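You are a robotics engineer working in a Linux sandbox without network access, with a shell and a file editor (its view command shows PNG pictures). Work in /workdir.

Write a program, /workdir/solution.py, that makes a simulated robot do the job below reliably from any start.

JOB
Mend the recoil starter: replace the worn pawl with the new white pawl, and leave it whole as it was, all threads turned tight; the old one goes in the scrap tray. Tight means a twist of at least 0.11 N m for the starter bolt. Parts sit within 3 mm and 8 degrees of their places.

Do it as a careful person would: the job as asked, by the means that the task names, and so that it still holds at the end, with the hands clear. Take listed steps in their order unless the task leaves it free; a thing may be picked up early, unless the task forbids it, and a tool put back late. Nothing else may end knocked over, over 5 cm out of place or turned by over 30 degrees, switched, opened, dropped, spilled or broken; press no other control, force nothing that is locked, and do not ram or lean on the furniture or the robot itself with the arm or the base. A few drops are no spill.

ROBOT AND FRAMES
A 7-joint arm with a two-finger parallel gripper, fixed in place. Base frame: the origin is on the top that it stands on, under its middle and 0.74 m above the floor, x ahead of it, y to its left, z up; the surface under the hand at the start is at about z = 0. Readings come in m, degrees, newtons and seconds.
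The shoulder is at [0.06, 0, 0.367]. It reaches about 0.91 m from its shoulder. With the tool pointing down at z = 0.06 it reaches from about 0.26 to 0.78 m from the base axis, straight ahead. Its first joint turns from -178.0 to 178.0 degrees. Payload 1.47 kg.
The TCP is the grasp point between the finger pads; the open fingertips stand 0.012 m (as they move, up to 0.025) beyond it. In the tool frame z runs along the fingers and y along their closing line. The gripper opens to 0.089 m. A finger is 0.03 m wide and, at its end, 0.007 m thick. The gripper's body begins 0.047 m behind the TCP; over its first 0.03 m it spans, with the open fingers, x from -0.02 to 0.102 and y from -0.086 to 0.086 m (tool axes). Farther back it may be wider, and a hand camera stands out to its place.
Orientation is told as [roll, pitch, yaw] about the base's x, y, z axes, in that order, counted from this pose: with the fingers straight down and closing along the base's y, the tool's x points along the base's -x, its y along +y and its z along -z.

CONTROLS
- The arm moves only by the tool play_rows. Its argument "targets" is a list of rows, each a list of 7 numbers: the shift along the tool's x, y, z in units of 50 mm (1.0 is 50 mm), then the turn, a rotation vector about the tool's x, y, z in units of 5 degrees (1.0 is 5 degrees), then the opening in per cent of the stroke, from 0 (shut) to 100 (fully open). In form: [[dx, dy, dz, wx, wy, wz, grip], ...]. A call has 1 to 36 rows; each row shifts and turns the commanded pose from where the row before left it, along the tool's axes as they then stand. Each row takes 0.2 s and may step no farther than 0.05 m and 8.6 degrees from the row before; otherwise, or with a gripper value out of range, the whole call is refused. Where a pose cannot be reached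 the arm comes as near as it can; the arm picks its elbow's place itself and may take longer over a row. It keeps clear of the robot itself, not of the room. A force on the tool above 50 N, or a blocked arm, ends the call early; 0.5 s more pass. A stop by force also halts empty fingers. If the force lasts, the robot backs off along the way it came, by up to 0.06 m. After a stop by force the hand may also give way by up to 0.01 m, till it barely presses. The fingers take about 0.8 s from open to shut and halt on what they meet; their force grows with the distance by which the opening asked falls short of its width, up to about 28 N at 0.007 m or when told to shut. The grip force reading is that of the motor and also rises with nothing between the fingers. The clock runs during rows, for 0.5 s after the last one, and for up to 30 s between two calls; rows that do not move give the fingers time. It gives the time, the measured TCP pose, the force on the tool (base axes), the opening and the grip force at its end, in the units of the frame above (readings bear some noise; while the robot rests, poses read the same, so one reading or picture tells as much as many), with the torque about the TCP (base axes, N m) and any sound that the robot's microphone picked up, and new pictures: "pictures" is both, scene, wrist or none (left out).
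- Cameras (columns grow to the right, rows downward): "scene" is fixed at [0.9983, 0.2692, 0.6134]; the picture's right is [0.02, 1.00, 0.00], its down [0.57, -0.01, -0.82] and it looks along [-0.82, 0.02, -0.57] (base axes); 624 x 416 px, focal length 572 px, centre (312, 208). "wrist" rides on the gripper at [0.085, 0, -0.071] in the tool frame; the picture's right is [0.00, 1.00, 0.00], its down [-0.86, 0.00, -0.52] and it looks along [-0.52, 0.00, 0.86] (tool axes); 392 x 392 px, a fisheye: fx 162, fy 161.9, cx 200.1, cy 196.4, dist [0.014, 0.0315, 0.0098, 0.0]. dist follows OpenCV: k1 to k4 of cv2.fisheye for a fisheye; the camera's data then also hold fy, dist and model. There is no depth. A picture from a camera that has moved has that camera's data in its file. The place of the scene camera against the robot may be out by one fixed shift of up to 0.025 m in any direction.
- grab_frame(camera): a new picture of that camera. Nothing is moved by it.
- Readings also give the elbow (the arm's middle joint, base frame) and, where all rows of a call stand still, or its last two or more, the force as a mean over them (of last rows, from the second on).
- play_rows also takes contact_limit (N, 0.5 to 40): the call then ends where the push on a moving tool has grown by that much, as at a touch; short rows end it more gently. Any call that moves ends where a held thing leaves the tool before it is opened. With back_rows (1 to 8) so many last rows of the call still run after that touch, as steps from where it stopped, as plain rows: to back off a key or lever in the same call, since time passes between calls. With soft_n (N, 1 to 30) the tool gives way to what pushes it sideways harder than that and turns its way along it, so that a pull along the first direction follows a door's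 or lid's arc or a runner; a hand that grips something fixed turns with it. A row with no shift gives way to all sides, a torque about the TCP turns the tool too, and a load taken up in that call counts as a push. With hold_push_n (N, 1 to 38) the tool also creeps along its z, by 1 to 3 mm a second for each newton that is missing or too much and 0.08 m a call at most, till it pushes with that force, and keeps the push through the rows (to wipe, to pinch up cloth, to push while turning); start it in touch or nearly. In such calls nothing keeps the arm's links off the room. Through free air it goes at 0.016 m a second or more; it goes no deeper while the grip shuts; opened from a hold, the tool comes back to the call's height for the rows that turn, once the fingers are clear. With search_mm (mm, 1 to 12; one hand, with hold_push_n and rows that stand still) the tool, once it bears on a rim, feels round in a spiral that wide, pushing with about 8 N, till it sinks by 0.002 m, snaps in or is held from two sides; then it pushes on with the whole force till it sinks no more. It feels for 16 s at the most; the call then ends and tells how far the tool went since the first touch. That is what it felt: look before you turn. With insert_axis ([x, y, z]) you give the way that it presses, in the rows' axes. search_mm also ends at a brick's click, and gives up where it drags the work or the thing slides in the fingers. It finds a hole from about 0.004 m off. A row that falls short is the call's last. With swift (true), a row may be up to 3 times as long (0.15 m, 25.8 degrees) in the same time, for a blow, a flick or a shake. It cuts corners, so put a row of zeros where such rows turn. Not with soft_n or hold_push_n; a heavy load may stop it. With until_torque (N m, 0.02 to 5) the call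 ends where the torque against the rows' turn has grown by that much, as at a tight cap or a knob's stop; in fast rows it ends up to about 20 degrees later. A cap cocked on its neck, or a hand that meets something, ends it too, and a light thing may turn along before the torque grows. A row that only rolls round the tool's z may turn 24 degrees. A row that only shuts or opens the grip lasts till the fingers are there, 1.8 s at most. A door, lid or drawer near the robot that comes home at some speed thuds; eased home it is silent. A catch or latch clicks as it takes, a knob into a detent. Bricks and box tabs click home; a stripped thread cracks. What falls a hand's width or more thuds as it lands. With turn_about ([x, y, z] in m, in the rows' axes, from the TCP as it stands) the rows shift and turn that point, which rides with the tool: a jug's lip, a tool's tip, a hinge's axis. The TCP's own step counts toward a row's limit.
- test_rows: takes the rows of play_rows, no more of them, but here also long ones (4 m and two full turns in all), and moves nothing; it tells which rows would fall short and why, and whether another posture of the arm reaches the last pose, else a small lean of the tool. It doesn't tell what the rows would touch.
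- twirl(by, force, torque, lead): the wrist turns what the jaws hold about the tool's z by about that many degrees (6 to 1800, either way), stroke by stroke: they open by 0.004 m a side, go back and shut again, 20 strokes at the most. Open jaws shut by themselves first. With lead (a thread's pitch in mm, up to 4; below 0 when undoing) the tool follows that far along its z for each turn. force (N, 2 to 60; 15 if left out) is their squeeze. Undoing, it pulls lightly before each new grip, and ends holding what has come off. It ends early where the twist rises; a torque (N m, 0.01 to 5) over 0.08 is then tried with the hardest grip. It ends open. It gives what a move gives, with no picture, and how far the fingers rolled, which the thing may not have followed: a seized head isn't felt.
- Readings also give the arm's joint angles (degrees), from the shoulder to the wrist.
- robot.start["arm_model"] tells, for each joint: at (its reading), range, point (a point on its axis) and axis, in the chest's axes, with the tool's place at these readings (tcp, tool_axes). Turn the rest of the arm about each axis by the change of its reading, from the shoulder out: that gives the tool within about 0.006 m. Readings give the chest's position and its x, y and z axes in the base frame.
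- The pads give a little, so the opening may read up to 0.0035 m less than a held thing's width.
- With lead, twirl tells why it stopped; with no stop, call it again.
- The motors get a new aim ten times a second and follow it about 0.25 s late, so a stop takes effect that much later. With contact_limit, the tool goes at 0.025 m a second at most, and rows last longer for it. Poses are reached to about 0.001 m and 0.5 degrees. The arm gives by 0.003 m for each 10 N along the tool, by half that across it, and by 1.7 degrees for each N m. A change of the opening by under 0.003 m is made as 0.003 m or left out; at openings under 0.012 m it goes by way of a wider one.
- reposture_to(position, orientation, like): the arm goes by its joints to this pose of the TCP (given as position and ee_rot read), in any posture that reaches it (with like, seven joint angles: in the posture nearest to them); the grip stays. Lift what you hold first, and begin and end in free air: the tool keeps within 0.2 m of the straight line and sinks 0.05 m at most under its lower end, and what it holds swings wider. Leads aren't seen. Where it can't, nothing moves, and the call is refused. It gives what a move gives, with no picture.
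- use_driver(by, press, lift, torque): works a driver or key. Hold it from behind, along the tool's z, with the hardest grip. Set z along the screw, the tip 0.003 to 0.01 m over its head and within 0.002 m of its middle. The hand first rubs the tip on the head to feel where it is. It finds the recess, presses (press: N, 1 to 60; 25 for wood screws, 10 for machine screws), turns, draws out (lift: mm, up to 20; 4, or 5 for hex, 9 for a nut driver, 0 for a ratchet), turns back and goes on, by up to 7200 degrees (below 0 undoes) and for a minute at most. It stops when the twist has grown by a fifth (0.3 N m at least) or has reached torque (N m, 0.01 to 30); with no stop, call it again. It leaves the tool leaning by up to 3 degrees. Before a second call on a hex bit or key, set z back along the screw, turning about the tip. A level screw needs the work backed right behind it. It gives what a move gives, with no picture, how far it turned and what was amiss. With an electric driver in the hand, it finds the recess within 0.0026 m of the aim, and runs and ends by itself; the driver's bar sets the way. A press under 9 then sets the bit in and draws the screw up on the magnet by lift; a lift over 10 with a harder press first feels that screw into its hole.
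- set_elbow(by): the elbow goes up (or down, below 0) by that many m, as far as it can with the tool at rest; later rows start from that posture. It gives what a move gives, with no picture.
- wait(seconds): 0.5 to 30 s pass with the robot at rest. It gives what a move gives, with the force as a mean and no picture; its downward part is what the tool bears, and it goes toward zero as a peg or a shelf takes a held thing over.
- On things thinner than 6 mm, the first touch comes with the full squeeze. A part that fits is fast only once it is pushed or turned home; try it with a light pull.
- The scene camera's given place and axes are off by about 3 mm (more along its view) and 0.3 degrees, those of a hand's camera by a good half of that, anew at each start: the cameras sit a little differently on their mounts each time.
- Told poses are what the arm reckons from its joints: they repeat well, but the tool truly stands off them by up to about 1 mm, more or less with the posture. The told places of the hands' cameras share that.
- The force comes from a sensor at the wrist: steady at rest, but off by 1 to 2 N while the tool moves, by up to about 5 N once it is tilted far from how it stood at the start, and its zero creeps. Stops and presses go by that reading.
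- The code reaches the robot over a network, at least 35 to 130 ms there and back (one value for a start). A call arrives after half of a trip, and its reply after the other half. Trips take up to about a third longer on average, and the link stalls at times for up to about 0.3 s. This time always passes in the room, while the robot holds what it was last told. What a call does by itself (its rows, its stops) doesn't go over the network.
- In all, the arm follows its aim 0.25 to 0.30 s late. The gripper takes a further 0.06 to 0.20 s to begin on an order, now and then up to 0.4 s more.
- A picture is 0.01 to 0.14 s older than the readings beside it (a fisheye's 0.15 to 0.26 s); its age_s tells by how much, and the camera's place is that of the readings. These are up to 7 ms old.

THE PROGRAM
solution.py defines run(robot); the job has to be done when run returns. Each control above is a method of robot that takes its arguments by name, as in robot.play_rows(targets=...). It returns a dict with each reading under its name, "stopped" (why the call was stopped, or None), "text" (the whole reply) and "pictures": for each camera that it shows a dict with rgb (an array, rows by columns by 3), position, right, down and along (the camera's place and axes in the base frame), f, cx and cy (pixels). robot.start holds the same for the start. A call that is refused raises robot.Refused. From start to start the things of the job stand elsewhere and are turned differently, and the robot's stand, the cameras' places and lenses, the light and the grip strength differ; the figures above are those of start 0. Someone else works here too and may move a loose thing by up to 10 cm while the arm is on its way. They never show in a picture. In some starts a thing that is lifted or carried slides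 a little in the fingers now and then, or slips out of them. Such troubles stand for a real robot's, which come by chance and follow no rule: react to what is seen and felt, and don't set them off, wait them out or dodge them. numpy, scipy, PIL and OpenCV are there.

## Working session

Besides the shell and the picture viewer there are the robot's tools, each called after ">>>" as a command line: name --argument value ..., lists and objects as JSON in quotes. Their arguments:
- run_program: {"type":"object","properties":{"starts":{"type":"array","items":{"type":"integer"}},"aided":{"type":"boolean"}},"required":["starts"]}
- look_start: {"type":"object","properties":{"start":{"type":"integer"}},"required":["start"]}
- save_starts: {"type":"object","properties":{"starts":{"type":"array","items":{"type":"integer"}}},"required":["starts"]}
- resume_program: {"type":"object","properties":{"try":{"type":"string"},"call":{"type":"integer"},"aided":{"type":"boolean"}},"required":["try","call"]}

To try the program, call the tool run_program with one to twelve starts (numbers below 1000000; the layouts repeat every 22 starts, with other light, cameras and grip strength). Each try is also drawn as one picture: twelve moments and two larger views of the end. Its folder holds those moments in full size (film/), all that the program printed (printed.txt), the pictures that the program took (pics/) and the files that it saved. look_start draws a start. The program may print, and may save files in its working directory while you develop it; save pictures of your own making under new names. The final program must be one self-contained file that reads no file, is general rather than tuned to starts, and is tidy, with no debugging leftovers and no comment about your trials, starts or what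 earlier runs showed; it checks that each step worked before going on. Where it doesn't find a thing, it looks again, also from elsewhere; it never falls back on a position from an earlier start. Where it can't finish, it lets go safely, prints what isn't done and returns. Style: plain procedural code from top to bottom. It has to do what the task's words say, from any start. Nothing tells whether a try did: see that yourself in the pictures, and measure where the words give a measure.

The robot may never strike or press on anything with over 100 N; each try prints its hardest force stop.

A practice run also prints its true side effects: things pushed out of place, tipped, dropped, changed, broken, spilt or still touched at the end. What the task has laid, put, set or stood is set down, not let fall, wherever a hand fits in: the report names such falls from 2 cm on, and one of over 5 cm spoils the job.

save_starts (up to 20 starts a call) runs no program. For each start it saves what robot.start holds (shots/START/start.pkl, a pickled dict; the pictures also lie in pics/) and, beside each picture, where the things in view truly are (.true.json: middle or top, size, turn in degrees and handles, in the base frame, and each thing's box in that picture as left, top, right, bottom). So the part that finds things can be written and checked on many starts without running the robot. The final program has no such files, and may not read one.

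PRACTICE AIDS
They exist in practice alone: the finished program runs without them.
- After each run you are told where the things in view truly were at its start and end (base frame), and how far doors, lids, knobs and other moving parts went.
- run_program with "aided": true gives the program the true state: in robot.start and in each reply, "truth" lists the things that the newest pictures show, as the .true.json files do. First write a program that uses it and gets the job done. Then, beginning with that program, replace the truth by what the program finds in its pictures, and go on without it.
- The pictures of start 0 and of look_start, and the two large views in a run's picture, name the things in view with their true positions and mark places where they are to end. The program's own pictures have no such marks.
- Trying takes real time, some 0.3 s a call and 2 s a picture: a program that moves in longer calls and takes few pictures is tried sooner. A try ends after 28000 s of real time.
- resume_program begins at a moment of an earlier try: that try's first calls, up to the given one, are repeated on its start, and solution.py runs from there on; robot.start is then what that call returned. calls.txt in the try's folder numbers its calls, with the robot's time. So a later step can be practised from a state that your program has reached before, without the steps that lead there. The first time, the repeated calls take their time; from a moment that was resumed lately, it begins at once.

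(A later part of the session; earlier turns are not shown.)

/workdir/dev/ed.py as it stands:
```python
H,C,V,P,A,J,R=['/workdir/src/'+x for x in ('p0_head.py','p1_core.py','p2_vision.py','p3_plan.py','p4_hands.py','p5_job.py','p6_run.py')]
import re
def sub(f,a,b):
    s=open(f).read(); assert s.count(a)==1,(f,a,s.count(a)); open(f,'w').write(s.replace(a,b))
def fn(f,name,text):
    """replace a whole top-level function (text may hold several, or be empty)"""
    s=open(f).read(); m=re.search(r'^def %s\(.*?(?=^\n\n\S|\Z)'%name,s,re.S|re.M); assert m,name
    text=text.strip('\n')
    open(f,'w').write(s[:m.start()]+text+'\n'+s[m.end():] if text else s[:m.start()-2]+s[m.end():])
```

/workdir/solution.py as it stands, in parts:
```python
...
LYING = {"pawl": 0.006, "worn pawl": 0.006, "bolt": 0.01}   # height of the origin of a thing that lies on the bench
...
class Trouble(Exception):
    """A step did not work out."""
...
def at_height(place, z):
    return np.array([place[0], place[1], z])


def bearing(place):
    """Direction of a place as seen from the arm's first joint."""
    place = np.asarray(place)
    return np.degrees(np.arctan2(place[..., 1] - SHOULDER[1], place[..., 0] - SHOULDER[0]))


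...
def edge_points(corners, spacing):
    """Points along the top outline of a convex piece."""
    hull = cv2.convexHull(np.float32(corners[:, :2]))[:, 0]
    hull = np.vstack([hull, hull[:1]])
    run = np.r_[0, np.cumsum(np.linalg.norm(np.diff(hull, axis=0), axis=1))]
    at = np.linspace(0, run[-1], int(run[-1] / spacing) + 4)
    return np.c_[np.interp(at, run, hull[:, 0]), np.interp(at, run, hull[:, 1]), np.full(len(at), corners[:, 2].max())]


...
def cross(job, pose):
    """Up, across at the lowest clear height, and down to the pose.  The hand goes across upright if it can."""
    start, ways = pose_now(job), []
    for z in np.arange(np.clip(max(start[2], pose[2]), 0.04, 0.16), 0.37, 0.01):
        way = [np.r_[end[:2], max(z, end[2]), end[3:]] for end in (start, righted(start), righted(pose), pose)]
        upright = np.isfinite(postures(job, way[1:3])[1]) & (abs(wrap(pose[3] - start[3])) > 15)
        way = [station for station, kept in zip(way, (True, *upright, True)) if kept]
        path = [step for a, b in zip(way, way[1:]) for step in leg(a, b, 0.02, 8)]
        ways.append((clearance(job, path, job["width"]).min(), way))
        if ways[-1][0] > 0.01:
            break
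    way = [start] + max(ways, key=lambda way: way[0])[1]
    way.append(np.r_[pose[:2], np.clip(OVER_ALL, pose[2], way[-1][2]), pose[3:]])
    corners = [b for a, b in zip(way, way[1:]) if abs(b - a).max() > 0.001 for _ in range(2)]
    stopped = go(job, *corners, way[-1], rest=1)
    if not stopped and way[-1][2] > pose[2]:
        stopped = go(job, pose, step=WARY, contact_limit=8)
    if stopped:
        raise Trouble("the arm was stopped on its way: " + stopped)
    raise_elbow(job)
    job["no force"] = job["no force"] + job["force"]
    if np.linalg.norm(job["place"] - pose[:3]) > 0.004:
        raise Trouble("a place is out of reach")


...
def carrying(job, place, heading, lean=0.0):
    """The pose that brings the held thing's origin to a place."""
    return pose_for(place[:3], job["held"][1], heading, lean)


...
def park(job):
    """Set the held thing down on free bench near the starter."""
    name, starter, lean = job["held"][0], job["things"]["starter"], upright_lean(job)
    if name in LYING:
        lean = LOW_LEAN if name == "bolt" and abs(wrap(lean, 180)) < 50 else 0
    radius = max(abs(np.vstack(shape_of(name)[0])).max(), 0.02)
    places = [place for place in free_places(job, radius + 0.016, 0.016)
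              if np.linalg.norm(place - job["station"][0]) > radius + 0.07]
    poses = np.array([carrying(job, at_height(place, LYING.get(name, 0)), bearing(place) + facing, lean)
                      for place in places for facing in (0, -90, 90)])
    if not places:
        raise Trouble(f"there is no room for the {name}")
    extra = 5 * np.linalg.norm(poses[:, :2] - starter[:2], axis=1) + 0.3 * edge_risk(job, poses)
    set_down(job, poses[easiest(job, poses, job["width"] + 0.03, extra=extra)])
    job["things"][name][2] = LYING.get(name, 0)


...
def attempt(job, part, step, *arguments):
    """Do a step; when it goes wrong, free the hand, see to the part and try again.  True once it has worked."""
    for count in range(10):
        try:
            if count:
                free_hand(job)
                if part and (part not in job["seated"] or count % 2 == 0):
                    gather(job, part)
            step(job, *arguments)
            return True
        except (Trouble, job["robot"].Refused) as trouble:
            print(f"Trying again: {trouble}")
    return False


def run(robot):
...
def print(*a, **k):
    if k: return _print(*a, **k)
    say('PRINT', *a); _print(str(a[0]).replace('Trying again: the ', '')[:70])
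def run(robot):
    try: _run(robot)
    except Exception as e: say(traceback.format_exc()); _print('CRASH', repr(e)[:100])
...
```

```bash
cd /workdir; cat src/p*.py > solution.py && python3 - <<'EOF'
import ast, re, collections
s = open('/workdir/solution.py').read(); t = ast.parse(s)
names = []
for n in t.body:
    if isinstance(n, (ast.FunctionDef, ast.ClassDef)): names.append(n.name)
    elif isinstance(n, ast.Assign): names += [x.id for x in ast.walk(n.targets[0]) if isinstance(x, ast.Name)]
used = collections.Counter(x.id for x in ast.walk(t) if isinstance(x, ast.Name) and isinstance(x.ctx, ast.Load))
print('unused', [n for n in names if not used[n]], 'dups', [n for n, c in collections.Counter(names).items() if c > 1])
for f in ast.walk(t):
    if isinstance(f, ast.FunctionDef):
        loads = {x.id for x in ast.walk(f) if isinstance(x, ast.Name) and isinstance(x.ctx, ast.Load)}
        st = {x.id for x in ast.walk(f) if isinstance(x, ast.Name) and isinstance(x.ctx, ast.Store)} | {a.arg for a in f.args.args}
        if st - loads - {'_'}: print(f.name, st - loads - {'_'})
        if st & set(names): print('shadow', f.name, st & set(names))
print(max(map(len, s.splitlines())), sum(len(l) > 125 for l in s.splitlines()), len(s.splitlines()))
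print(collections.Counter(re.findall(r'job\["([a-z_ ]+)"\]', s)))
EOF
cat src/p2_vision.py
```

```text
unused [] dups []
shadow silhouette {'run'}
shadow edge_points {'run'}
shadow cross {'upright'}
134 8 1748
Counter({'things': 38, 'aim': 25, 'place': 18, 'width': 17, 'held': 16, 'axes': 15, 'seated': 14, 'grid': 12, 'aim_axes': 10, 'robot': 10, 'force': 7, 'middle': 7, 'opening': 6, 'bare': 6, 'fixed': 5, 'turned': 5, 'station': 5, 'reply': 4, 'bench': 4, 'bolt stands': 4, 'leaflet': 4, 'no force': 3, 'mount': 3, 'survey': 3, 'strictness': 3, 'tried': 3, 'flats': 3, 'held width': 2, 'side': 2, 'inland': 2, 'view turn': 2, 'last seen': 2, 'limits': 1})


# ---------------------------------------------------------------- pictures

def remounted(picture, mount):
    """The picture with its camera shifted and turned by `mount` (camera axes)."""
    told = np.array([picture["right"], picture["down"], picture["along"]])
    return dict(picture, eye=picture["position"] + mount[:3] @ told,
                frame=Rotation.from_rotvec(mount[3:]).as_matrix() @ told)


def project(picture, points):
    q = (np.asarray(points) - picture["eye"]) @ picture["frame"].T
    if "dist" in picture:
        off = np.hypot(q[..., 0], q[..., 1]) + 1e-12
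        angle = np.arctan2(off, q[..., 2])
        scale = angle * np.polyval(np.r_[picture["dist"][::-1], 1], angle ** 2) / off
    else:
        scale = 1 / np.maximum(q[..., 2], 1e-3)
    return np.stack([picture["cx"] + picture["f"] * scale * q[..., 0],
                     picture["cy"] + picture.get("fy", picture["f"]) * scale * q[..., 1]], -1) - 0.5


def sample(picture, image, points):
    """Values of `image` where the points (rows by columns by 3) appear."""
    uv = np.clip(project(picture, points), -9, 9999).astype(np.float32)
    return cv2.remap(np.asarray(image, np.float32), uv[..., 0], uv[..., 1], cv2.INTER_LINEAR)


def tinted(colours, name):
    return np.min(colours @ np.float32(np.atleast_2d(TINTS[name]).T), -1)


def clear_view(picture, place, axes, width):
    """Mask of a hand picture without the hand itself and the dark corners."""
    mask = np.zeros(picture["rgb"].shape[:2], np.uint8)
    cv2.circle(mask, (round(picture["cx"]), round(picture["cy"])), min(mask.shape) // 2 - 9, 1, -1)
    tip, half = tip_reach(width), width / 2
    blade = [(half - 0.002, tip + 0.002), (half + 0.010, tip + 0.002), (half + 0.018, tip - 0.017),
             (half + 0.018, tip - 0.05), (half - 0.002, tip - 0.05)]
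    link = [(half - 0.002, tip - 0.03), (half + 0.022, tip - 0.03), (half + 0.075, -0.05), (half - 0.002, -0.07)]
    parts = [[(x, side * y, z) for y, z in outline for x in (-0.017, 0.017)]
             for outline in (blade, link) for side in (-1, 1)]
    parts += [[(0.022, y + dy, z) for dy in (0, 0.025) for z in (-0.039, -0.15)] for y in np.arange(-0.1, 0.09, 0.025)]
    for part in parts:
        corners = project(picture, place + np.array(part) @ axes.T)
        cv2.fillConvexPoly(mask, cv2.convexHull(np.round(corners).astype(np.int32)), 0)
    return mask


def hand_picture(job):
    picture = remounted(job["robot"].grab_frame(camera="wrist")["pictures"]["wrist"], job["mount"])
    picture["clear"] = clear_view(picture, job["place"], job["axes"], job["width"])
    return picture


def scene_picture(job):
    picture = remounted(job["robot"].grab_frame(camera="scene")["pictures"]["scene"], np.zeros(6))
    picture["clear"] = np.ones(picture["rgb"].shape[:2], np.uint8)
    return picture


def level_grid(middle, half, cell):
    steps = np.arange(-round(half / cell), round(half / cell) + 1) * cell
    x, y = np.meshgrid(middle[0] + steps, middle[1] + steps)
    return np.stack([x, y, np.full_like(x, middle[2])], -1)


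def from_above(picture, grid):
    """The picture laid onto a level grid, and where that is really seen."""
    return sample(picture, picture["rgb"], grid), sample(picture, picture["clear"], grid) > 0.99


def mosaic(pictures, grid):
    """Log colours on a level grid, as the median over the pictures, and where any of them sees."""
    views = [from_above(picture, grid) for picture in pictures]
    count = sum(seen.astype(int) for _, seen in views)
    ranked = np.sort([np.where(seen[..., None], rgb, 255) for rgb, seen in views], 0)
    middle = np.take_along_axis(ranked, (count // 2)[None, ..., None], 0)[0]
    return np.log(middle + 8), count > 0


# ---------------------------------------------------------------- shapes

def disc(radius, *heights, at=(0, 0)):
    rim = radius * toward(np.arange(0.0, 360.0, 5 if radius > 0.02 else 15))
    return np.vstack([rim + at_height(at, z) for z in heights])


def slab(outline, *heights):
    return np.array([(x, y, z) for x, y in outline for z in heights])


def box(half_x, half_y, *heights):
    return slab([(half_x, half_y), (-half_x, half_y), (-half_x, -half_y), (half_x, -half_y)], *heights)


def shape_of(name):
    """The convex pieces and the holes that make up what is seen of a thing."""
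    if name == "starter":
        lugs = [LUG_CIRCLE * toward(angle) for angle in LUG_ANGLES]
        ears = [np.vstack([disc(LUG_RADIUS, RIM_TOP, at=k * lug) for k in (0.8, 1)]) for lug in lugs]
        holes = [disc(RIM_INNER, RIM_TOP)] + [disc(LUG_HOLE, RIM_TOP, at=lug) for lug in lugs]
        return [disc(RIM_OUTER, RIM_TOP)] + ears, holes
    if "pawl" in name:
        faces = (-PAWL_THICK / 2, PAWL_THICK / 2)
        body = [disc(PAWL_WIDTH / 2, *faces, at=PEG_END), slab(PAWL_CORNERS, *faces)]
        peg = [disc(PEG_RADIUS, 0, PEG_END[2] + 0.002, at=PEG_END), disc(0.002, PEG_END[2], at=PEG_END)]
        return [np.vstack(body), np.vstack(peg)], []
    return {"tray": ([np.vstack([disc(0.01, 0.004, 0.03, at=corner) for corner in box(0.06, 0.04, 0)])], []),
            "block": ([box(0.026, 0.032, 0, BLOCK_TOP)], [disc(0.004, BLOCK_TOP, at=BLOCK_HOLE)]),
            "washer": ([disc(WASHER_WIDTH / 2, 0, WASHER_THICK)], []),
            "plate": ([disc(PLATE_RADIUS, 0.001, 0.003)], []),
            "bolt": ([disc(0.0077, 0, BOLT_HEAD), disc(BOLT_FLANGE / 2, 0, 0.002),
                      disc(BOLT_THICK / 2, 0, -BOLT_SHANK)], [])}[name]


def thing_axes(pose):
    return turn("ZY", [pose[3], -pose[4]])


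def placed(pose, points):
    return pose[:3] + np.asarray(points) @ thing_axes(pose).T


def upright(pose):
    return abs(wrap(pose[4])) < 40


def silhouette(picture, name, pose):
    """Points on a thing's outline, in its own frame, and the pixel normals that lead off it.

    The block's sides may look like its top or like the bench, so only its far edges count.
    A lying bolt mirrors the ground in its sides, so only the top of its head and of its shank count.
    """
    (pieces, holes), rims = shape_of(name), []
    if name == "bolt" and not upright(pose):
        pieces = [box(0, 0.005, 0.001, BOLT_HEAD) + [0.007, 0, 0], box(0, 0.0023, 0.004, -BOLT_SHANK) + [0.003, 0, 0]]
    for corners in pieces + holes:
        uv = np.float32(project(picture, placed(pose, corners)))
        order = cv2.convexHull(uv, returnPoints=False)[:, 0]
        order = np.r_[order, order[0]]
        rims.append((corners[order], uv[order]))
    points, normals = [], []
    for index, (corners, uv) in enumerate(rims):
        sides = np.diff(uv, axis=0)
        run = np.r_[0, np.cumsum(np.linalg.norm(sides, axis=1))]
        at = np.arange(0.01, run[-1], max(1.2, run[-1] / 100))
        spots = np.stack([np.interp(at, run, column) for column in np.c_[corners, uv].T], -1)
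        keep = (spots[:, 2] > BLOCK_TOP - 0.001) | (name != "block")
        for other in range(len(pieces)):
            if other != index < len(pieces):
                keep &= [cv2.pointPolygonTest(rims[other][1], tuple(spot[3:]), True) < -1 for spot in spots]
        outward = unit(sides[np.searchsorted(run, at) - 1])[:, ::-1] * [1, -1]
        points.append(spots[keep, :3])
        normals.append(outward[keep] * (1 if index < len(pieces) else -1))
    return np.vstack(points), np.vstack(normals)


def find_edges(picture, image, uv, normals, reach):
    """Where `image` falls most steeply along each normal: the pixels, and the fall (nan if hidden)."""
    steps = np.arange(-reach - 1, reach + 1.01, 0.25)
    line = (uv[:, None] + steps[:, None] * normals[:, None]).transpose(2, 0, 1)[::-1]
    values = ndimage.map_coordinates(image, line, order=1)
    fall = -4 * ndimage.gaussian_filter1d(values, 3, axis=1, order=1, mode="nearest")
    best = np.argmax((fall * (1 - 0.5 * (steps / reach) ** 2))[:, 4:-4], 1) + 4
    rows = np.arange(len(best))
    for _ in range(2):
        best += np.sign(fall[rows, best + 1] - fall[rows, best - 1]).astype(int) * (
            fall[rows, best] < np.maximum(fall[rows, best + 1], fall[rows, best - 1]))
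    a, b, c = (fall[rows, best + k] for k in (-1, 0, 1))
    pixels = uv + (steps[best] + 0.125 * np.clip((a - c) / (a - 2 * b + c - 1e-9), -1, 1))[:, None] * normals
    seen = ndimage.map_coordinates(picture["clear"], line, order=0)[:, [0, -1]].all(1)
    return pixels, np.where(seen, b * (b >= np.maximum(a, c)), np.nan)


def contrast(pictures, name, pose):
    """How much brighter it is just inside a thing's outline than just outside."""
    steps = [0.0]
    for picture in pictures:
        points, normals = silhouette(picture, name, pose)
        sides = (project(picture, placed(pose, points)) + np.multiply.outer([-2.5, 2.5], normals)).T[::-1]
        values = ndimage.map_coordinates(tinted(np.log(picture["rgb"] + 8.0), name), sides, order=1)
        steps += list(values[ndimage.map_coordinates(picture["clear"], sides, order=0).all(1)] @ [1, -1])
    return np.median(steps)


def fit_shape(pictures, name, pose, free=(0, 1, 3), reaches=(5, 3, 2, 2)):
    """Fit the free parts of a thing's pose to the edges seen.  Gives the pose and the share that fits.

    Six more numbers after the pose stand for the hand camera's mounting.
    """
    def view(picture):
        return remounted(picture, pose[5:]) if len(pose) > 5 else picture

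    def misfit(values):
        pose[free] = values
        parts = [np.sum((project(view(picture), placed(pose, points)) - pixels) * normals, 1)
                 for picture, points, normals, pixels in edges]
        return np.concatenate(parts + [80 * pose[5:]])

    first, pose, free = pose, np.array(pose, float), list(free)
    images = [tinted(picture["rgb"], name) for picture in pictures]
    for reach in reaches:
        edges, in_view = [], 0
        for picture, image in zip(map(view, pictures), images):
            points, normals = silhouette(picture, name, pose)
            pixels, fall = find_edges(picture, image, project(picture, placed(pose, points)), normals, reach)
            found = fall > max(1.5, 0.2 * np.percentile(np.nan_to_num(fall), 80))
            edges.append((picture, points[found], normals[found], pixels[found]))
            in_view += np.where(np.isfinite(fall), 1, 0 if name in ("starter", "tray") else 0.5).sum()
        count = sum(len(edge[1]) for edge in edges)
        if count < 4 * len(free):
            return pose, 0.0
        result = least_squares(misfit, pose[free], loss="cauchy", f_scale=0.2 * reach, x_scale="jac", max_nfev=20)
        pose[free] = result.x
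        if np.linalg.norm(pose[:3] - first[:3]) > 0.04:
            return pose, 0.0
    glare = np.clip(np.median(result.fun[:count]), -0.7, 0.7)
    share = np.sum(np.exp(-((result.fun[:count] - glare) / 0.8) ** 2)) / in_view
    return pose, share * np.clip(contrast(map(view, pictures), name, pose) / (1.5 * SURE[name][0]), 0, 1)


# ---------------------------------------------------------------- finding things

def marks(pictures, name, middle, half, z=0.0):
    """Places around `middle` where a patch of the thing's colour and size shows: (score, pose), best first."""
    pieces, holes = shape_of(name)
    size = abs(pieces[0][:, :2]).max()
    cell = 0.004 if size > 0.05 else 0.002
    grid = level_grid(at_height(middle, z + pieces[0][:, 2].max() * (name != "bolt")), half + size, cell)
    colours, seen = mosaic(pictures, grid)
    if not seen.any():
        return []
    image = tinted(colours, name)
    image, seen = np.float32(np.maximum(image, np.percentile(image[seen], 25)) * seen), np.float32(seen)
    local = level_grid(np.zeros(3), 1.3 * size + 5 * cell, cell)
    best, best_heading = np.full(image.shape, -9.0), np.zeros(image.shape)
    for heading in range(0, 1 if name in ("starter", "washer", "plate", "bolt") else 180, 15):
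        body, hollow = np.zeros((2,) + local.shape[:2], np.uint8)
        for mask, parts in ((body, pieces[:1]), (hollow, holes[:1])):
            for part in parts:
                corners = (part @ turn("z", heading).T)[:, :2] / cell + len(local) // 2
                cv2.fillConvexPoly(mask, cv2.convexHull(np.round(corners).astype(np.int32)), 1)
        inner = ndimage.binary_erosion(body > hollow)
        outer = ndimage.binary_dilation(body, iterations=4) & ~ndimage.binary_dilation(body)
        own = local @ turn("z", heading)
        quarters = [(sx * own[..., 0] >= 0) & (sy * own[..., 1] >= 0) for sx in (-1, 1) for sy in (-1, 1)]
        kernels = [np.float32(zone & quarter) for zone in (inner, outer) for quarter in quarters]
        means = np.array([cv2.filter2D(image, -1, kernel) / np.maximum(cv2.filter2D(seen, -1, kernel), 0.5)
                          for kernel in kernels])
        steps = np.sort(np.where(means[4:] * means[:4] == 0, 0, means[:4] - means[4:]), 0)
        score = steps[:2].mean(0) * (cv2.filter2D(seen, -1, np.float32(outer) / outer.sum()) > 0.7)
        best_heading[score > best] = heading
        best = np.maximum(best, score)
    peaks = np.argwhere((best == ndimage.maximum_filter(best, round(2 * size / cell))) & (best > 0.1))
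    found = [(best[i, j], np.r_[grid[i, j, :2], z, best_heading[i, j], 0]) for i, j in peaks]
    return sorted(found, key=lambda mark: -mark[0])


def starter_turn(pictures, middle):
    """Direction of the pull handle: the lugs leave three choices, and the dark one is it."""
    ring = at_height(middle, RIM_TOP) + np.multiply.outer([0.089, 0.093, 0.097], toward(np.arange(0.0, 360.0)))
    red = sum(((rgb[..., 0] > 2.2 * rgb[..., 1] + 5) & seen).mean(0)
              for rgb, seen in (from_above(picture, ring) for picture in pictures))
    lugs = ndimage.uniform_filter1d(red, 9, mode="wrap") - ndimage.uniform_filter1d(red, 25, mode="wrap")
    choices = np.argmax(lugs.reshape(3, 120).sum(0)) + np.array(LUG_ANGLES)
    probes = np.array([(x, y, 0.015) for x in (HANDLE_OUT, HANDLE_OUT + 0.026) for y in np.linspace(-0.03, 0.03, 13)])
    probes = np.array([at_height(middle, 0) + probes @ turn("z", choice).T for choice in choices])
    darkness = 0
    for picture in pictures:
        rgb, seen = from_above(picture, probes)
        darkness += np.sum(np.clip(np.log((rgb[:, 13:, 0] + 5) / (rgb[:, :13, 0] + 5)), -0.5, 0.5)
                           * seen[:, 13:] * seen[:, :13], 1)
    return float(choices[np.argmax(darkness)])


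def bare_bench(pictures, grid, starter):
    """Which cells of the grid are bare wood: coloured like that by the starter, its grain alike in all pictures."""
    grains, count = [], 0
    for picture in pictures:
        rgb, seen = from_above(picture, grid)
        light = cv2.GaussianBlur(np.log(rgb.sum(-1) + 20), (0, 0), 0.6)
        seen = ndimage.binary_erosion(seen, iterations=3)
        grains.append(seen * np.clip(light - cv2.medianBlur(light, 5), -0.02, 0.02))
        count = count + seen
    power = np.sum(np.square(grains), 0)
    alike = (ndimage.gaussian_filter(np.sum(grains, 0) ** 2 - power, 3)
             / (ndimage.gaussian_filter(power * (count - 1), 3) + 1e-9))
    colours = cv2.GaussianBlur(mosaic(pictures, grid)[0], (0, 0), 1.0)
    near = abs(np.linalg.norm(grid[..., :2] - starter[:2], axis=-1) - 0.14) < 0.04
    plain = (alike > 0.45 * np.percentile(alike[near], 70)) & (count > 1)
    plain &= np.hypot(*np.gradient(colours, axis=(0, 1))).max(-1) < 0.085
    near &= plain
    tone = colours @ np.array([[1, -1, 0], [0, 1, -1], [0.07, 0.07, 0.07]]).T
    plain &= np.linalg.norm(tone - np.median(tone[near], 0), axis=-1) < 0.2
    labels = ndimage.label(ndimage.binary_opening(plain, iterations=3))[0]
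    return (np.bincount(labels[near], minlength=labels.max() + 1) > 0.1 * near.sum())[labels] & (labels > 0)


def rays(picture, pixels):
    flat = (pixels + 0.5 - [picture["cx"], picture["cy"]]) / [picture["f"], picture["fy"]]
    angles = np.linspace(0, 1.4, 200)
    angle = np.interp(np.hypot(*flat.T), angles * np.polyval(np.r_[picture["dist"][::-1], 1], angles ** 2), angles)
    return np.c_[unit(flat) * np.sin(angle)[:, None], np.cos(angle)] @ picture["frame"]


def high_points(pictures):
    """Points above the bench, from corners followed through three neighbouring hand pictures."""
    greys = [cv2.cvtColor(picture["rgb"], cv2.COLOR_RGB2GRAY) for picture in pictures]
    greys = [cv2.addWeighted(grey, 1.5, cv2.GaussianBlur(grey, (0, 0), 12), -1.5, 128) for grey in greys]
    clear = cv2.erode(pictures[0]["clear"], np.ones((9, 9)))
    found = []
    for first, picture in enumerate(pictures):
        corners = cv2.goodFeaturesToTrack(greys[first], 900, 0.005, 4, mask=clear)[:, 0]
        sight = rays(picture, corners)
        for distance in (0.16, 0.22, 0.3, 0.5):
            lines, good = [], True
            for other, grey in zip(pictures, greys):
                guess = np.float32(project(other, picture["eye"] + distance * sight))
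                pixels, ok, error = cv2.calcOpticalFlowPyrLK(greys[first], grey, corners, guess, winSize=(11, 11),
                                                             maxLevel=1, flags=cv2.OPTFLOW_USE_INITIAL_FLOW)
                good &= (ok[:, 0] > 0) & (error[:, 0] < 14) & (ndimage.map_coordinates(clear, pixels.T[::-1], order=0) > 0)
                lines.append(rays(other, pixels))
            across = np.eye(3) - np.einsum("vni,vnj->vnij", lines, lines)
            eyes = np.array([other["eye"] for other in pictures])
            points = np.linalg.solve(across.sum(0) + 1e-9 * np.eye(3),
                                     np.einsum("vnij,vj->ni", across, eyes)[..., None])[..., 0]
            miss = np.linalg.norm(unit(points - eyes[:, None]) - lines, axis=-1).max(0)
            found.append(points[good & (miss < 0.003) & (points[:, 2] > 0.025)
                                & (np.linalg.norm(points - eyes[0], axis=1) < 0.7)])
    points = np.vstack(found)
    points = points[np.unique(np.round(points / 0.012), axis=0, return_index=True)[1]]
    return points[np.sum(np.linalg.norm(points[:, None] - points, axis=-1) < 0.035, 1) > 4]


def on_plane(points, lean):
    """The plane leaning back by `lean` that holds the most points: the way it leans, and which points."""
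    backs = toward(np.arange(0.0, 360.0))
    if len(points) == 0:
        return backs[0], np.zeros(0, bool)
    depths = (backs * np.cos(np.radians(lean)) - UP * np.sin(np.radians(lean))) @ points.T
    on = abs(depths[:, None] - depths[:, ::3, None]) < 0.007
    best = np.unravel_index(np.argmax(on.sum(-1)), on.shape[:2])
    return backs[best[0]], on[best]


def leaflet_face(points, starter):
    """Those of the high points that lie on the leaflet, not on the wall behind it, and the way it leans."""
    points = points[np.linalg.norm(points[:, :2] - starter[:2], axis=1) > RIM_OUTER]
    back, wall = on_plane(points, 0)
    if wall.sum() > 15 and points[wall, 2].std() > 0.025:
        points = points[abs((points - points[wall].mean(0)) @ back) > 0.015]
    back, face = on_plane(points, LEAFLET_LEAN)
    return points[face], back


def leaning_board(face, back, grid, bare):
    """The leaflet, filled in from the points on its face: its points, and the upright plane through its foot."""
    across, slope = np.cross(UP, back), UP + np.tan(np.radians(LEAFLET_LEAN)) * back
    foot = face.mean(0) - face[:, 2].mean() * slope
    steps = np.arange(-0.45, 0.451, 0.01)
    covered = ndimage.label(on_grid(grid, bare, foot + 0.015 * back + steps[:, None] * across) == 0)[0]
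    steps = steps[covered == covered[len(steps) // 2]]
    board = [foot + step * across + z * slope for step in steps for z in np.arange(0, 0.28, 0.025)]
    return np.array(board), np.r_[back, -back @ foot]


def on_grid(grid, values, places):
    cells = (np.atleast_2d(places)[..., :2] - grid[0, 0, :2]) / (grid[0, 1, 0] - grid[0, 0, 0])
    return ndimage.map_coordinates(np.float32(values), [cells[..., 1], cells[..., 0]], order=0)


def guesses(pictures, name, pose, fallen):
    """The poses that a mark may stand for.  A fallen part may lie in more ways."""
    if name == "starter":
        return [np.r_[pose[:3], starter_turn(pictures, pose), 0]]
    if name == "bolt":
        lying = [pose + np.r_[0.006 * toward(heading) - 0.005 * fallen * UP, heading, 85] for heading in range(0, 360, 30)]
        return lying + [pose] * fallen
    if "pawl" in name:
        turns = [(flip, roll) for flip in (0, 180) for roll in (0, 90, 180, 270)]
    elif name in FACETS:
        turns = [(0, 0)] + [(heading, 20) for heading in range(0, 360, 60)] * fallen
    else:
        turns = [(flip, 0) for flip in range(0, ALIKE[name], 90)]
    return [pose + [0, 0, 0, heading, roll] for heading, roll in turns]


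def best_fit(pictures, name, found, fallen=False):
    """The pose that fits best among those that the marks stand for, and its share."""
    def free(guess):
        tips_freely = name in FACETS or (name == "bolt" and not upright(guess))
        return range(4 + tips_freely) if fallen else FREE[name]

    fits = [fit_shape(pictures, name, guess, free(guess)) for _, pose in found for guess in guesses(pictures, name, pose, fallen)]
    return max(fits, key=lambda fit: fit[1], default=(None, 0.0))
```

```bash
cd /workdir && cat > /tmp/ed2.py <<'EOF'
exec(open('/workdir/dev/ed.py').read())
sub(V, """        run = np.r_[0, np.cumsum(np.linalg.norm(sides, axis=1))]
        at = np.arange(0.01, run[-1], max(1.2, run[-1] / 100))
        spots = np.stack([np.interp(at, run, column)""", """        way = np.r_[0, np.cumsum(np.linalg.norm(sides, axis=1))]
        at = np.arange(0.01, way[-1], max(1.2, way[-1] / 100))
        spots = np.stack([np.interp(at, way, column)""")
sub(P, """    run = np.r_[0, np.cumsum(np.linalg.norm(np.diff(hull, axis=0), axis=1))]
    at = np.linspace(0, run[-1], int(run[-1] / spacing) + 4)
    return np.c_[np.interp(at, run, hull[:, 0]), np.interp(at, run, hull[:, 1]),""", """    way = np.r_[0, np.cumsum(np.linalg.norm(np.diff(hull, axis=0), axis=1))]
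    at = np.linspace(0, way[-1], int(way[-1] / spacing) + 4)
    return np.c_[np.interp(at, way, hull[:, 0]), np.interp(at, way, hull[:, 1]),""")
sub(P, "        upright = np.isfinite(", "        wanted = np.isfinite(")
sub(P, "(True, *upright, True)", "(True, *wanted, True)")
sub(R, """except (Trouble, job["robot"].Refused) as trouble:""", """except (Trouble, job["robot"].Refused, ValueError) as trouble:""")
sub(A, """    poses = np.array([carrying(job, at_height(place, LYING.get(name, 0)), bearing(place) + facing, lean)
                      for place in places for facing in (0, -90, 90)])
    if not places:
        raise Trouble(f"there is no room for the {name}")
""", """    if not places:
        raise Trouble(f"there is no room for the {name}")
    poses = np.array([carrying(job, at_height(place, LYING.get(name, 0)), bearing(place) + facing, lean)
                      for place in places for facing in (0, -90, 90)])
""")
EOF
python3 /tmp/ed2.py && cat src/p*.py > solution.py && cd /tmp && python3 -c "exec(open('/workdir/solution.py').read())" && echo ok
```

```text
ok
```

>>> run_program --starts '[44,45,46,47,48,49,50,51,52,53,54]'

```text
start 44: the program ran to its end; ended at 110 s after 100 calls; force stops 0; side effects: none; picture: runs/040_start44/film.png
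truly, at the start (base frame, m): recoil starter middle [0.244, 0.237, 0.031], turned 45.0 degrees; white pawl middle [0.332, 0.476, 0.011], turned 60.0 degrees; guide plate middle [0.238, 0.231, 0.051], turned 45.0 degrees; brake washer middle [0.238, 0.231, 0.059], turned 45.0 degrees; starter bolt middle [0.238, 0.231, 0.057], turned 45.0 degrees; scrap top [0.435, 0.513, 0.004], turned 36.0 degrees; pawl block middle [0.492, 0.382, 0.008], turned 36.0 degrees; starter leaflet middle [0.118, 0.499, 0.133], turned 38.0 degrees; scrap tray middle [0.435, 0.513, 0.015], turned 36.0 degrees
truly, at the end (base frame, m): recoil starter middle [0.244, 0.237, 0.031], turned 45.0 degrees; white pawl middle [0.332, 0.476, 0.011], turned 60.0 degrees; guide plate middle [0.238, 0.231, 0.051], turned 45.0 degrees; brake washer middle [0.238, 0.231, 0.059], turned 45.0 degrees; starter bolt middle [0.238, 0.231, 0.057], turned 45.0 degrees; worn pawl middle [0.25, 0.26, 0.032], turned 45.0 degrees; scrap top [0.435, 0.513, 0.004], turned 36.0 degrees; starter leaflet middle [0.118, 0.499, 0.133], turned 38.0 degrees; scrap tray middle [0.435, 0.513, 0.015], turned 36.0 degrees; pawl block middle [0.492, 0.382, 0.008], turned 36.0 degrees
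Trying again: object of too small depth for desired array
Trying again: object of too small depth for desired array
Trying again: object of too small depth for desired array
Trying again: object of too small depth for desired array
Trying again: object of too small depth for desired array
Trying again: object of too small depth for desired array
Trying again: object of too small depth for desired array
Trying again: object of too small depth for desired array
Trying again: object of too small depth for desired array
Trying again: object of too small depth for desired array
Not done: find the things, lay the new pawl ready, take the bolt out, take the washer off, take the plate off, tell the pawls apart, scrap the worn pawl, fit the new pawl, put the plate back, put the washer back, put the bolt in, tighten the bolt

start 45: the program ran to its end; ended at 116 s after 100 calls; force stops 0; side effects: none; picture: runs/040_start45/film.png
truly, at the start (base frame, m): recoil starter middle [0.483, 0.21, 0.031], turned 112.0 degrees; white pawl middle [0.283, 0.196, 0.011], turned 94.0 degrees; guide plate middle [0.486, 0.203, 0.051], turned 112.0 degrees; brake washer middle [0.486, 0.203, 0.059], turned 112.0 degrees; starter bolt middle [0.486, 0.203, 0.057], turned 112.0 degrees; scrap top [0.211, 0.287, 0.004], turned -28.0 degrees; scrap tray middle [0.211, 0.287, 0.015], turned -28.0 degrees; pawl block middle [0.079, 0.278, 0.008], turned 177.0 degrees; starter leaflet middle [0.471, -0.056, 0.133], turned 175.0 degrees
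truly, at the end (base frame, m): recoil starter middle [0.483, 0.21, 0.031], turned 112.0 degrees; white pawl middle [0.283, 0.196, 0.011], turned 94.0 degrees; guide plate middle [0.486, 0.203, 0.051], turned 112.0 degrees; brake washer middle [0.486, 0.203, 0.059], turned 112.0 degrees; starter bolt middle [0.486, 0.203, 0.057], turned 112.0 degrees; worn pawl middle [0.464, 0.225, 0.032], turned 112.0 degrees; scrap top [0.211, 0.287, 0.004], turned -28.0 degrees; scrap tray middle [0.211, 0.287, 0.015], turned -28.0 degrees; pawl block middle [0.079, 0.278, 0.008], turned 177.0 degrees; starter leaflet middle [0.471, -0.056, 0.133], turned 175.0 degrees
Trying again: object of too small depth for desired array
Trying again: object of too small depth for desired array
Trying again: object of too small depth for desired array
Trying again: object of too small depth for desired array
Trying again: object of too small depth for desired array
Trying again: object of too small depth for desired array
Trying again: object of too small depth for desired array
Trying again: object of too small depth for desired array
Trying again: object of too small depth for desired array
Trying again: object of too small depth for desired array
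Not done: find the things, lay the new pawl ready, take the bolt out, take the washer off, take the plate off, tell the pawls apart, scrap the worn pawl, fit the new pawl, put the plate back, put the washer back, put the bolt in, tighten the bolt

start 46: the program ran to its end; ended at 113 s after 100 calls; force stops 0; side effects: none; picture: runs/040_start46/film.png
truly, at the start (base frame, m): recoil starter middle [0.305, 0.154, 0.031], turned -7.0 degrees; white pawl middle [0.589, 0.101, 0.011], turned 150.0 degrees; guide plate middle [0.297, 0.156, 0.051], turned -7.0 degrees; brake washer middle [0.297, 0.156, 0.059], turned -7.0 degrees; starter bolt middle [0.297, 0.156, 0.057], turned -7.0 degrees; scrap top [0.598, 0.297, 0.004], turned 11.0 degrees; pawl block middle [0.596, 0.154, 0.008], turned 11.0 degrees; scrap tray middle [0.598, 0.297, 0.015], turned 11.0 degrees; starter leaflet middle [0.281, 0.461, 0.133], turned 27.0 degrees
truly, at the end (base frame, m): recoil starter middle [0.305, 0.154, 0.031], turned -7.0 degrees; white pawl middle [0.589, 0.101, 0.011], turned 150.0 degrees; guide plate middle [0.297, 0.156, 0.051], turned -7.0 degrees; brake washer middle [0.297, 0.156, 0.059], turned -7.0 degrees; starter bolt middle [0.297, 0.156, 0.057], turned -7.0 degrees; scrap top [0.598, 0.297, 0.004], turned 11.0 degrees; starter leaflet middle [0.281, 0.461, 0.133], turned 27.0 degrees; scrap tray middle [0.598, 0.297, 0.015], turned 11.0 degrees; pawl block middle [0.596, 0.154, 0.008], turned 11.0 degrees
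Trying again: object of too small depth for desired array
Trying again: object of too small depth for desired array
Trying again: object of too small depth for desired array
Trying again: object of too small depth for desired array
Trying again: object of too small depth for desired array
Trying again: object of too small depth for desired array
Trying again: object of too small depth for desired array
Trying again: object of too small depth for desired array
Trying again: object of too small depth for desired array
Trying again: object of too small depth for desired array
Not done: find the things, lay the new pawl ready, take the bolt out, take the washer off, take the plate off, tell the pawls apart, scrap the worn pawl, fit the new pawl, put the plate back, put the washer back, put the bolt in, tighten the bolt

start 47: the program ran to its end; ended at 110 s after 100 calls; force stops 0; side effects: none; picture: runs/040_start47/film.png
truly, at the start (base frame, m): recoil starter middle [0.409, 0.254, 0.031], turned 164.0 degrees; white pawl middle [0.37, 0.124, 0.011], turned 69.0 degrees; guide plate middle [0.417, 0.251, 0.051], turned 164.0 degrees; brake washer middle [0.417, 0.251, 0.059], turned 164.0 degrees; starter bolt middle [0.417, 0.251, 0.057], turned 164.0 degrees; scrap top [0.182, 0.207, 0.004], turned 88.0 degrees; scrap tray middle [0.182, 0.207, 0.015], turned 88.0 degrees; pawl block middle [0.077, 0.26, 0.008], turned 177.0 degrees
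truly, at the end (base frame, m): recoil starter middle [0.409, 0.254, 0.031], turned 164.0 degrees; white pawl middle [0.37, 0.124, 0.011], turned 69.0 degrees; guide plate middle [0.417, 0.251, 0.051], turned 164.0 degrees; brake washer middle [0.417, 0.251, 0.059], turned 164.0 degrees; starter bolt middle [0.417, 0.251, 0.057], turned 164.0 degrees; scrap top [0.182, 0.207, 0.004], turned 88.0 degrees; scrap tray middle [0.182, 0.207, 0.015], turned 88.0 degrees; pawl block middle [0.077, 0.26, 0.008], turned 177.0 degrees
Trying again: object of too small depth for desired array
Trying again: object of too small depth for desired array
Trying again: object of too small depth for desired array
Trying again: object of too small depth for desired array
Trying again: object of too small depth for desired array
Trying again: object of too small depth for desired array
Trying again: object of too small depth for desired array
Trying again: object of too small depth for desired array
Trying again: object of too small depth for desired array
Trying again: object of too small depth for desired array
Not done: find the things, lay the new pawl ready, take the bolt out, take the washer off, take the plate off, tell the pawls apart, scrap the worn pawl, fit the new pawl, put the plate back, put the washer back, put the bolt in, tighten the bolt

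start 48: the program ran to its end; ended at 110 s after 100 calls; force stops 0; side effects: none; picture: runs/040_start48/film.png
truly, at the start (base frame, m): recoil starter middle [0.284, 0.329, 0.031], turned 41.0 degrees; white pawl middle [0.428, 0.234, 0.011], turned 147.0 degrees; guide plate middle [0.278, 0.324, 0.051], turned 41.0 degrees; brake washer middle [0.278, 0.324, 0.059], turned 41.0 degrees; starter bolt middle [0.278, 0.324, 0.057], turned 41.0 degrees; worn pawl middle [0.292, 0.352, 0.032], turned 41.0 degrees; scrap top [0.456, 0.523, 0.004], turned 34.0 degrees; starter leaflet middle [0.007, 0.518, 0.133], turned 36.0 degrees
truly, at the end (base frame, m): recoil starter middle [0.284, 0.329, 0.031], turned 41.0 degrees; white pawl middle [0.428, 0.234, 0.011], turned 147.0 degrees; guide plate middle [0.278, 0.324, 0.051], turned 41.0 degrees; brake washer middle [0.278, 0.324, 0.059], turned 41.0 degrees; starter bolt middle [0.278, 0.324, 0.057], turned 41.0 degrees; worn pawl middle [0.292, 0.352, 0.032], turned 41.0 degrees; scrap top [0.456, 0.523, 0.004], turned 34.0 degrees; scrap tray middle [0.456, 0.523, 0.015], turned 34.0 degrees; pawl block middle [0.51, 0.391, 0.008], turned 34.0 degrees; starter leaflet middle [0.007, 0.518, 0.133], turned 36.0 degrees
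Trying again: object of too small depth for desired array
Trying again: object of too small depth for desired array
Trying again: object of too small depth for desired array
Trying again: object of too small depth for desired array
Trying again: object of too small depth for desired array
Trying again: object of too small depth for desired array
Trying again: object of too small depth for desired array
Trying again: object of too small depth for desired array
Trying again: object of too small depth for desired array
Trying again: object of too small depth for desired array
Not done: find the things, lay the new pawl ready, take the bolt out, take the washer off, take the plate off, tell the pawls apart, scrap the worn pawl, fit the new pawl, put the plate back, put the washer back, put the bolt in, tighten the bolt

start 49: the program ran to its end; ended at 119 s after 100 calls; force stops 0; side effects: none; picture: runs/040_start49/film.png
truly, at the start (base frame, m): recoil starter middle [0.232, 0.251, 0.031], turned 1.0 degrees; white pawl middle [0.371, 0.406, 0.011], turned -60.0 degrees; guide plate middle [0.224, 0.251, 0.051], turned 1.0 degrees; brake washer middle [0.224, 0.251, 0.059], turned 1.0 degrees; starter bolt middle [0.224, 0.251, 0.057], turned 1.0 degrees; worn pawl middle [0.253, 0.263, 0.032], turned 1.0 degrees; scrap top [0.437, 0.547, 0.004], turned 35.0 degrees; pawl block middle [0.493, 0.416, 0.008], turned 35.0 degrees; scrap tray middle [0.437, 0.547, 0.015], turned 35.0 degrees; starter leaflet middle [0.123, 0.612, 0.133], turned 35.0 degrees
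truly, at the end (base frame, m): recoil starter middle [0.232, 0.251, 0.031], turned 1.0 degrees; white pawl middle [0.371, 0.406, 0.011], turned -60.0 degrees; guide plate middle [0.224, 0.251, 0.051], turned 1.0 degrees; brake washer middle [0.224, 0.251, 0.059], turned 1.0 degrees; starter bolt middle [0.224, 0.251, 0.057], turned 1.0 degrees; worn pawl middle [0.253, 0.263, 0.032], turned 1.0 degrees; scrap top [0.437, 0.547, 0.004], turned 35.0 degrees; scrap tray middle [0.437, 0.547, 0.015], turned 35.0 degrees; pawl block middle [0.493, 0.416, 0.008], turned 35.0 degrees; starter leaflet middle [0.123, 0.612, 0.133], turned 35.0 degrees
Trying again: object of too small depth for desired array
Trying again: object of too small depth for desired array
Trying again: object of too small depth for desired array
Trying again: object of too small depth for desired array
Trying again: object of too small depth for desired array
Trying again: object of too small depth for desired array
Trying again: object of too small depth for desired array
Trying again: object of too small depth for desired array
Trying again: object of too small depth for desired array
Trying again: object of too small depth for desired array
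Not done: find the things, lay the new pawl ready, take the bolt out, take the washer off, take the plate off, tell the pawls apart, scrap the worn pawl, fit the new pawl, put the plate back, put the washer back, put the bolt in, tighten the bolt

start 50: the program ran to its end; ended at 111 s after 100 calls; force stops 0; side effects: none; picture: runs/040_start50/film.png
truly, at the start (base frame, m): recoil starter middle [0.295, 0.364, 0.031], turned -8.0 degrees; white pawl middle [0.602, 0.495, 0.011], turned 87.0 degrees; guide plate middle [0.287, 0.365, 0.051], turned -8.0 degrees; brake washer middle [0.287, 0.365, 0.059], turned -8.0 degrees; starter bolt middle [0.287, 0.365, 0.057], turned -8.0 degrees; scrap top [0.445, 0.586, 0.004], turned 37.0 degrees; starter leaflet middle [0.007, 0.49, 0.133], turned 32.0 degrees; length of timber middle [-0.236, 0.279, 0.019], turned 124.0 degrees
truly, at the end (base frame, m): recoil starter middle [0.295, 0.364, 0.031], turned -8.0 degrees; white pawl middle [0.602, 0.495, 0.011], turned 87.0 degrees; guide plate middle [0.287, 0.365, 0.051], turned -8.0 degrees; brake washer middle [0.287, 0.365, 0.059], turned -8.0 degrees; starter bolt middle [0.287, 0.365, 0.057], turned -8.0 degrees; scrap top [0.445, 0.586, 0.004], turned 37.0 degrees; scrap tray middle [0.445, 0.586, 0.015], turned 37.0 degrees; pawl block middle [0.504, 0.456, 0.008], turned 37.0 degrees; starter leaflet middle [0.007, 0.49, 0.133], turned 32.0 degrees
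Trying again: object of too small depth for desired array
Trying again: object of too small depth for desired array
Trying again: object of too small depth for desired array
Trying again: object of too small depth for desired array
Trying again: object of too small depth for desired array
Trying again: object of too small depth for desired array
Trying again: object of too small depth for desired array
Trying again: object of too small depth for desired array
Trying again: object of too small depth for desired array
Trying again: object of too small depth for desired array
Not done: find the things, lay the new pawl ready, take the bolt out, take the washer off, take the plate off, tell the pawls apart, scrap the worn pawl, fit the new pawl, put the plate back, put the washer back, put the bolt in, tighten the bolt

start 51: the program ran to its end; ended at 111 s after 100 calls; force stops 0; side effects: none; picture: runs/040_start51/film.png
truly, at the start (base frame, m): recoil starter middle [0.377, 0.257, 0.031], turned 35.0 degrees; white pawl middle [0.576, 0.325, 0.011], turned 83.0 degrees; guide plate middle [0.371, 0.252, 0.051], turned 35.0 degrees; brake washer middle [0.371, 0.252, 0.059], turned 35.0 degrees; starter bolt middle [0.371, 0.252, 0.057], turned 35.0 degrees; worn pawl middle [0.388, 0.279, 0.032], turned 35.0 degrees; scrap top [0.497, 0.511, 0.004], turned 31.0 degrees; starter leaflet middle [0.038, 0.533, 0.133], turned 23.0 degrees; scrap tray middle [0.497, 0.511, 0.015], turned 31.0 degrees; pawl block middle [0.543, 0.375, 0.008], turned 31.0 degrees
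truly, at the end (base frame, m): recoil starter middle [0.377, 0.257, 0.031], turned 35.0 degrees; white pawl middle [0.576, 0.325, 0.011], turned 83.0 degrees; guide plate middle [0.371, 0.252, 0.051], turned 35.0 degrees; brake washer middle [0.371, 0.252, 0.059], turned 35.0 degrees; starter bolt middle [0.371, 0.252, 0.057], turned 35.0 degrees; worn pawl middle [0.388, 0.279, 0.032], turned 35.0 degrees; scrap top [0.497, 0.511, 0.004], turned 31.0 degrees; scrap tray middle [0.497, 0.511, 0.015], turned 31.0 degrees; pawl block middle [0.543, 0.375, 0.008], turned 31.0 degrees
Trying again: object of too small depth for desired array
Trying again: object of too small depth for desired array
Trying again: object of too small depth for desired array
Trying again: object of too small depth for desired array
Trying again: object of too small depth for desired array
Trying again: object of too small depth for desired array
Trying again: object of too small depth for desired array
Trying again: object of too small depth for desired array
Trying again: object of too small depth for desired array
Trying again: object of too small depth for desired array
Not done: find the things, lay the new pawl ready, take the bolt out, take the washer off, take the plate off, tell the pawls apart, scrap the worn pawl, fit the new pawl, put the plate back, put the washer back, put the bolt in, tighten the bolt

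start 52: the program ran to its end; ended at 110 s after 100 calls; force stops 0; side effects: none; picture: runs/040_start52/film.png
truly, at the start (base frame, m): recoil starter middle [0.302, 0.331, 0.031], turned 31.0 degrees; white pawl middle [0.547, 0.359, 0.011], turned -172.0 degrees; guide plate middle [0.295, 0.327, 0.051], turned 31.0 degrees; brake washer middle [0.295, 0.327, 0.059], turned 31.0 degrees; starter bolt middle [0.295, 0.327, 0.057], turned 31.0 degrees; scrap top [0.43, 0.542, 0.004], turned 37.0 degrees; starter leaflet middle [-0.017, 0.468, 0.133], turned 26.0 degrees
truly, at the end (base frame, m): recoil starter middle [0.302, 0.331, 0.031], turned 31.0 degrees; white pawl middle [0.547, 0.359, 0.011], turned -172.0 degrees; guide plate middle [0.295, 0.327, 0.051], turned 31.0 degrees; brake washer middle [0.295, 0.327, 0.059], turned 31.0 degrees; starter bolt middle [0.295, 0.327, 0.057], turned 31.0 degrees; scrap top [0.43, 0.542, 0.004], turned 37.0 degrees; scrap tray middle [0.43, 0.542, 0.015], turned 37.0 degrees; pawl block middle [0.491, 0.413, 0.008], turned 37.0 degrees; starter leaflet middle [-0.017, 0.468, 0.133], turned 26.0 degrees
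Trying again: object of too small depth for desired array
Trying again: object of too small depth for desired array
Trying again: object of too small depth for desired array
Trying again: object of too small depth for desired array
Trying again: object of too small depth for desired array
Trying again: object of too small depth for desired array
Trying again: object of too small depth for desired array
Trying again: object of too small depth for desired array
Trying again: object of too small depth for desired array
Trying again: object of too small depth for desired array
Not done: find the things, lay the new pawl ready, take the bolt out, take the washer off, take the plate off, tell the pawls apart, scrap the worn pawl, fit the new pawl, put the plate back, put the washer back, put the bolt in, tighten the bolt

start 53: the program ran to its end; ended at 110 s after 100 calls; force stops 0; side effects: none; picture: runs/040_start53/film.png
truly, at the start (base frame, m): recoil starter middle [0.028, -0.239, 0.031], turned -97.0 degrees; white pawl middle [0.098, -0.68, 0.011], turned 111.0 degrees; guide plate middle [0.029, -0.231, 0.051], turned -97.0 degrees; brake washer middle [0.029, -0.231, 0.059], turned -97.0 degrees; starter bolt middle [0.029, -0.231, 0.057], turned -97.0 degrees; scrap top [0.099, -0.51, 0.004], turned 1.0 degrees; scrap tray middle [0.099, -0.51, 0.015], turned 1.0 degrees; pawl block middle [0.016, -0.615, 0.008], turned -91.0 degrees
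truly, at the end (base frame, m): recoil starter middle [0.028, -0.239, 0.031], turned -97.0 degrees; white pawl middle [0.098, -0.68, 0.011], turned 111.0 degrees; guide plate middle [0.029, -0.231, 0.051], turned -97.0 degrees; brake washer middle [0.029, -0.231, 0.059], turned -97.0 degrees; starter bolt middle [0.029, -0.231, 0.057], turned -97.0 degrees; scrap top [0.099, -0.51, 0.004], turned 1.0 degrees; starter leaflet middle [0.333, -0.37, 0.133], turned -97.0 degrees; scrap tray middle [0.099, -0.51, 0.015], turned 1.0 degrees; pawl block middle [0.016, -0.615, 0.008], turned -91.0 degrees
Trying again: object of too small depth for desired array
Trying again: object of too small depth for desired array
Trying again: object of too small depth for desired array
Trying again: object of too small depth for desired array
Trying again: object of too small depth for desired array
Trying again: object of too small depth for desired array
Trying again: object of too small depth for desired array
Trying again: object of too small depth for desired array
Trying again: object of too small depth for desired array
Trying again: object of too small depth for desired array
Not done: find the things, lay the new pawl ready, take the bolt out, take the washer off, take the plate off, tell the pawls apart, scrap the worn pawl, fit the new pawl, put the plate back, put the washer back, put the bolt in, tighten the bolt

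start 54: the program ran to its end; ended at 113 s after 101 calls; force stops 0; side effects: none; picture: runs/040_start54/film.png
truly, at the start (base frame, m): recoil starter middle [0.13, -0.223, 0.031], turned -48.0 degrees; white pawl middle [0.514, -0.603, 0.011], turned 73.0 degrees; guide plate middle [0.125, -0.217, 0.051], turned -48.0 degrees; brake washer middle [0.125, -0.217, 0.059], turned -48.0 degrees; starter bolt middle [0.125, -0.217, 0.057], turned -48.0 degrees; worn pawl middle [0.153, -0.23, 0.032], turned -48.0 degrees; scrap top [0.372, -0.277, 0.004], turned 115.0 degrees; starter leaflet middle [0.591, -0.084, 0.133], turned -60.0 degrees; scrap tray middle [0.372, -0.277, 0.015], turned 115.0 degrees
truly, at the end (base frame, m): recoil starter middle [0.13, -0.223, 0.031], turned -48.0 degrees; white pawl middle [0.514, -0.603, 0.011], turned 73.0 degrees; guide plate middle [0.125, -0.217, 0.051], turned -48.0 degrees; brake washer middle [0.125, -0.217, 0.059], turned -48.0 degrees; starter bolt middle [0.125, -0.217, 0.057], turned -48.0 degrees; worn pawl middle [0.153, -0.23, 0.032], turned -48.0 degrees; scrap top [0.372, -0.277, 0.004], turned 115.0 degrees; scrap tray middle [0.372, -0.277, 0.015], turned 115.0 degrees; starter leaflet middle [0.591, -0.084, 0.133], turned -60.0 degrees; pawl block middle [0.365, -0.521, 0.008], turned -59.0 degrees
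Trying again: object of too small depth for desired array
Trying again: object of too small depth for desired array
Trying again: object of too small depth for desired array
Trying again: object of too small depth for desired array
Trying again: object of too small depth for desired array
Trying again: object of too small depth for desired array
Trying again: object of too small depth for desired array
Trying again: object of too small depth for desired array
Trying again: object of too small depth for desired array
Trying again: object of too small depth for desired array
Not done: find the things, lay the new pawl ready, take the bolt out, take the washer off, take the plate off, tell the pawls apart, scrap the worn pawl, fit the new pawl, put the plate back, put the washer back, put the bolt in, tighten the bolt
```

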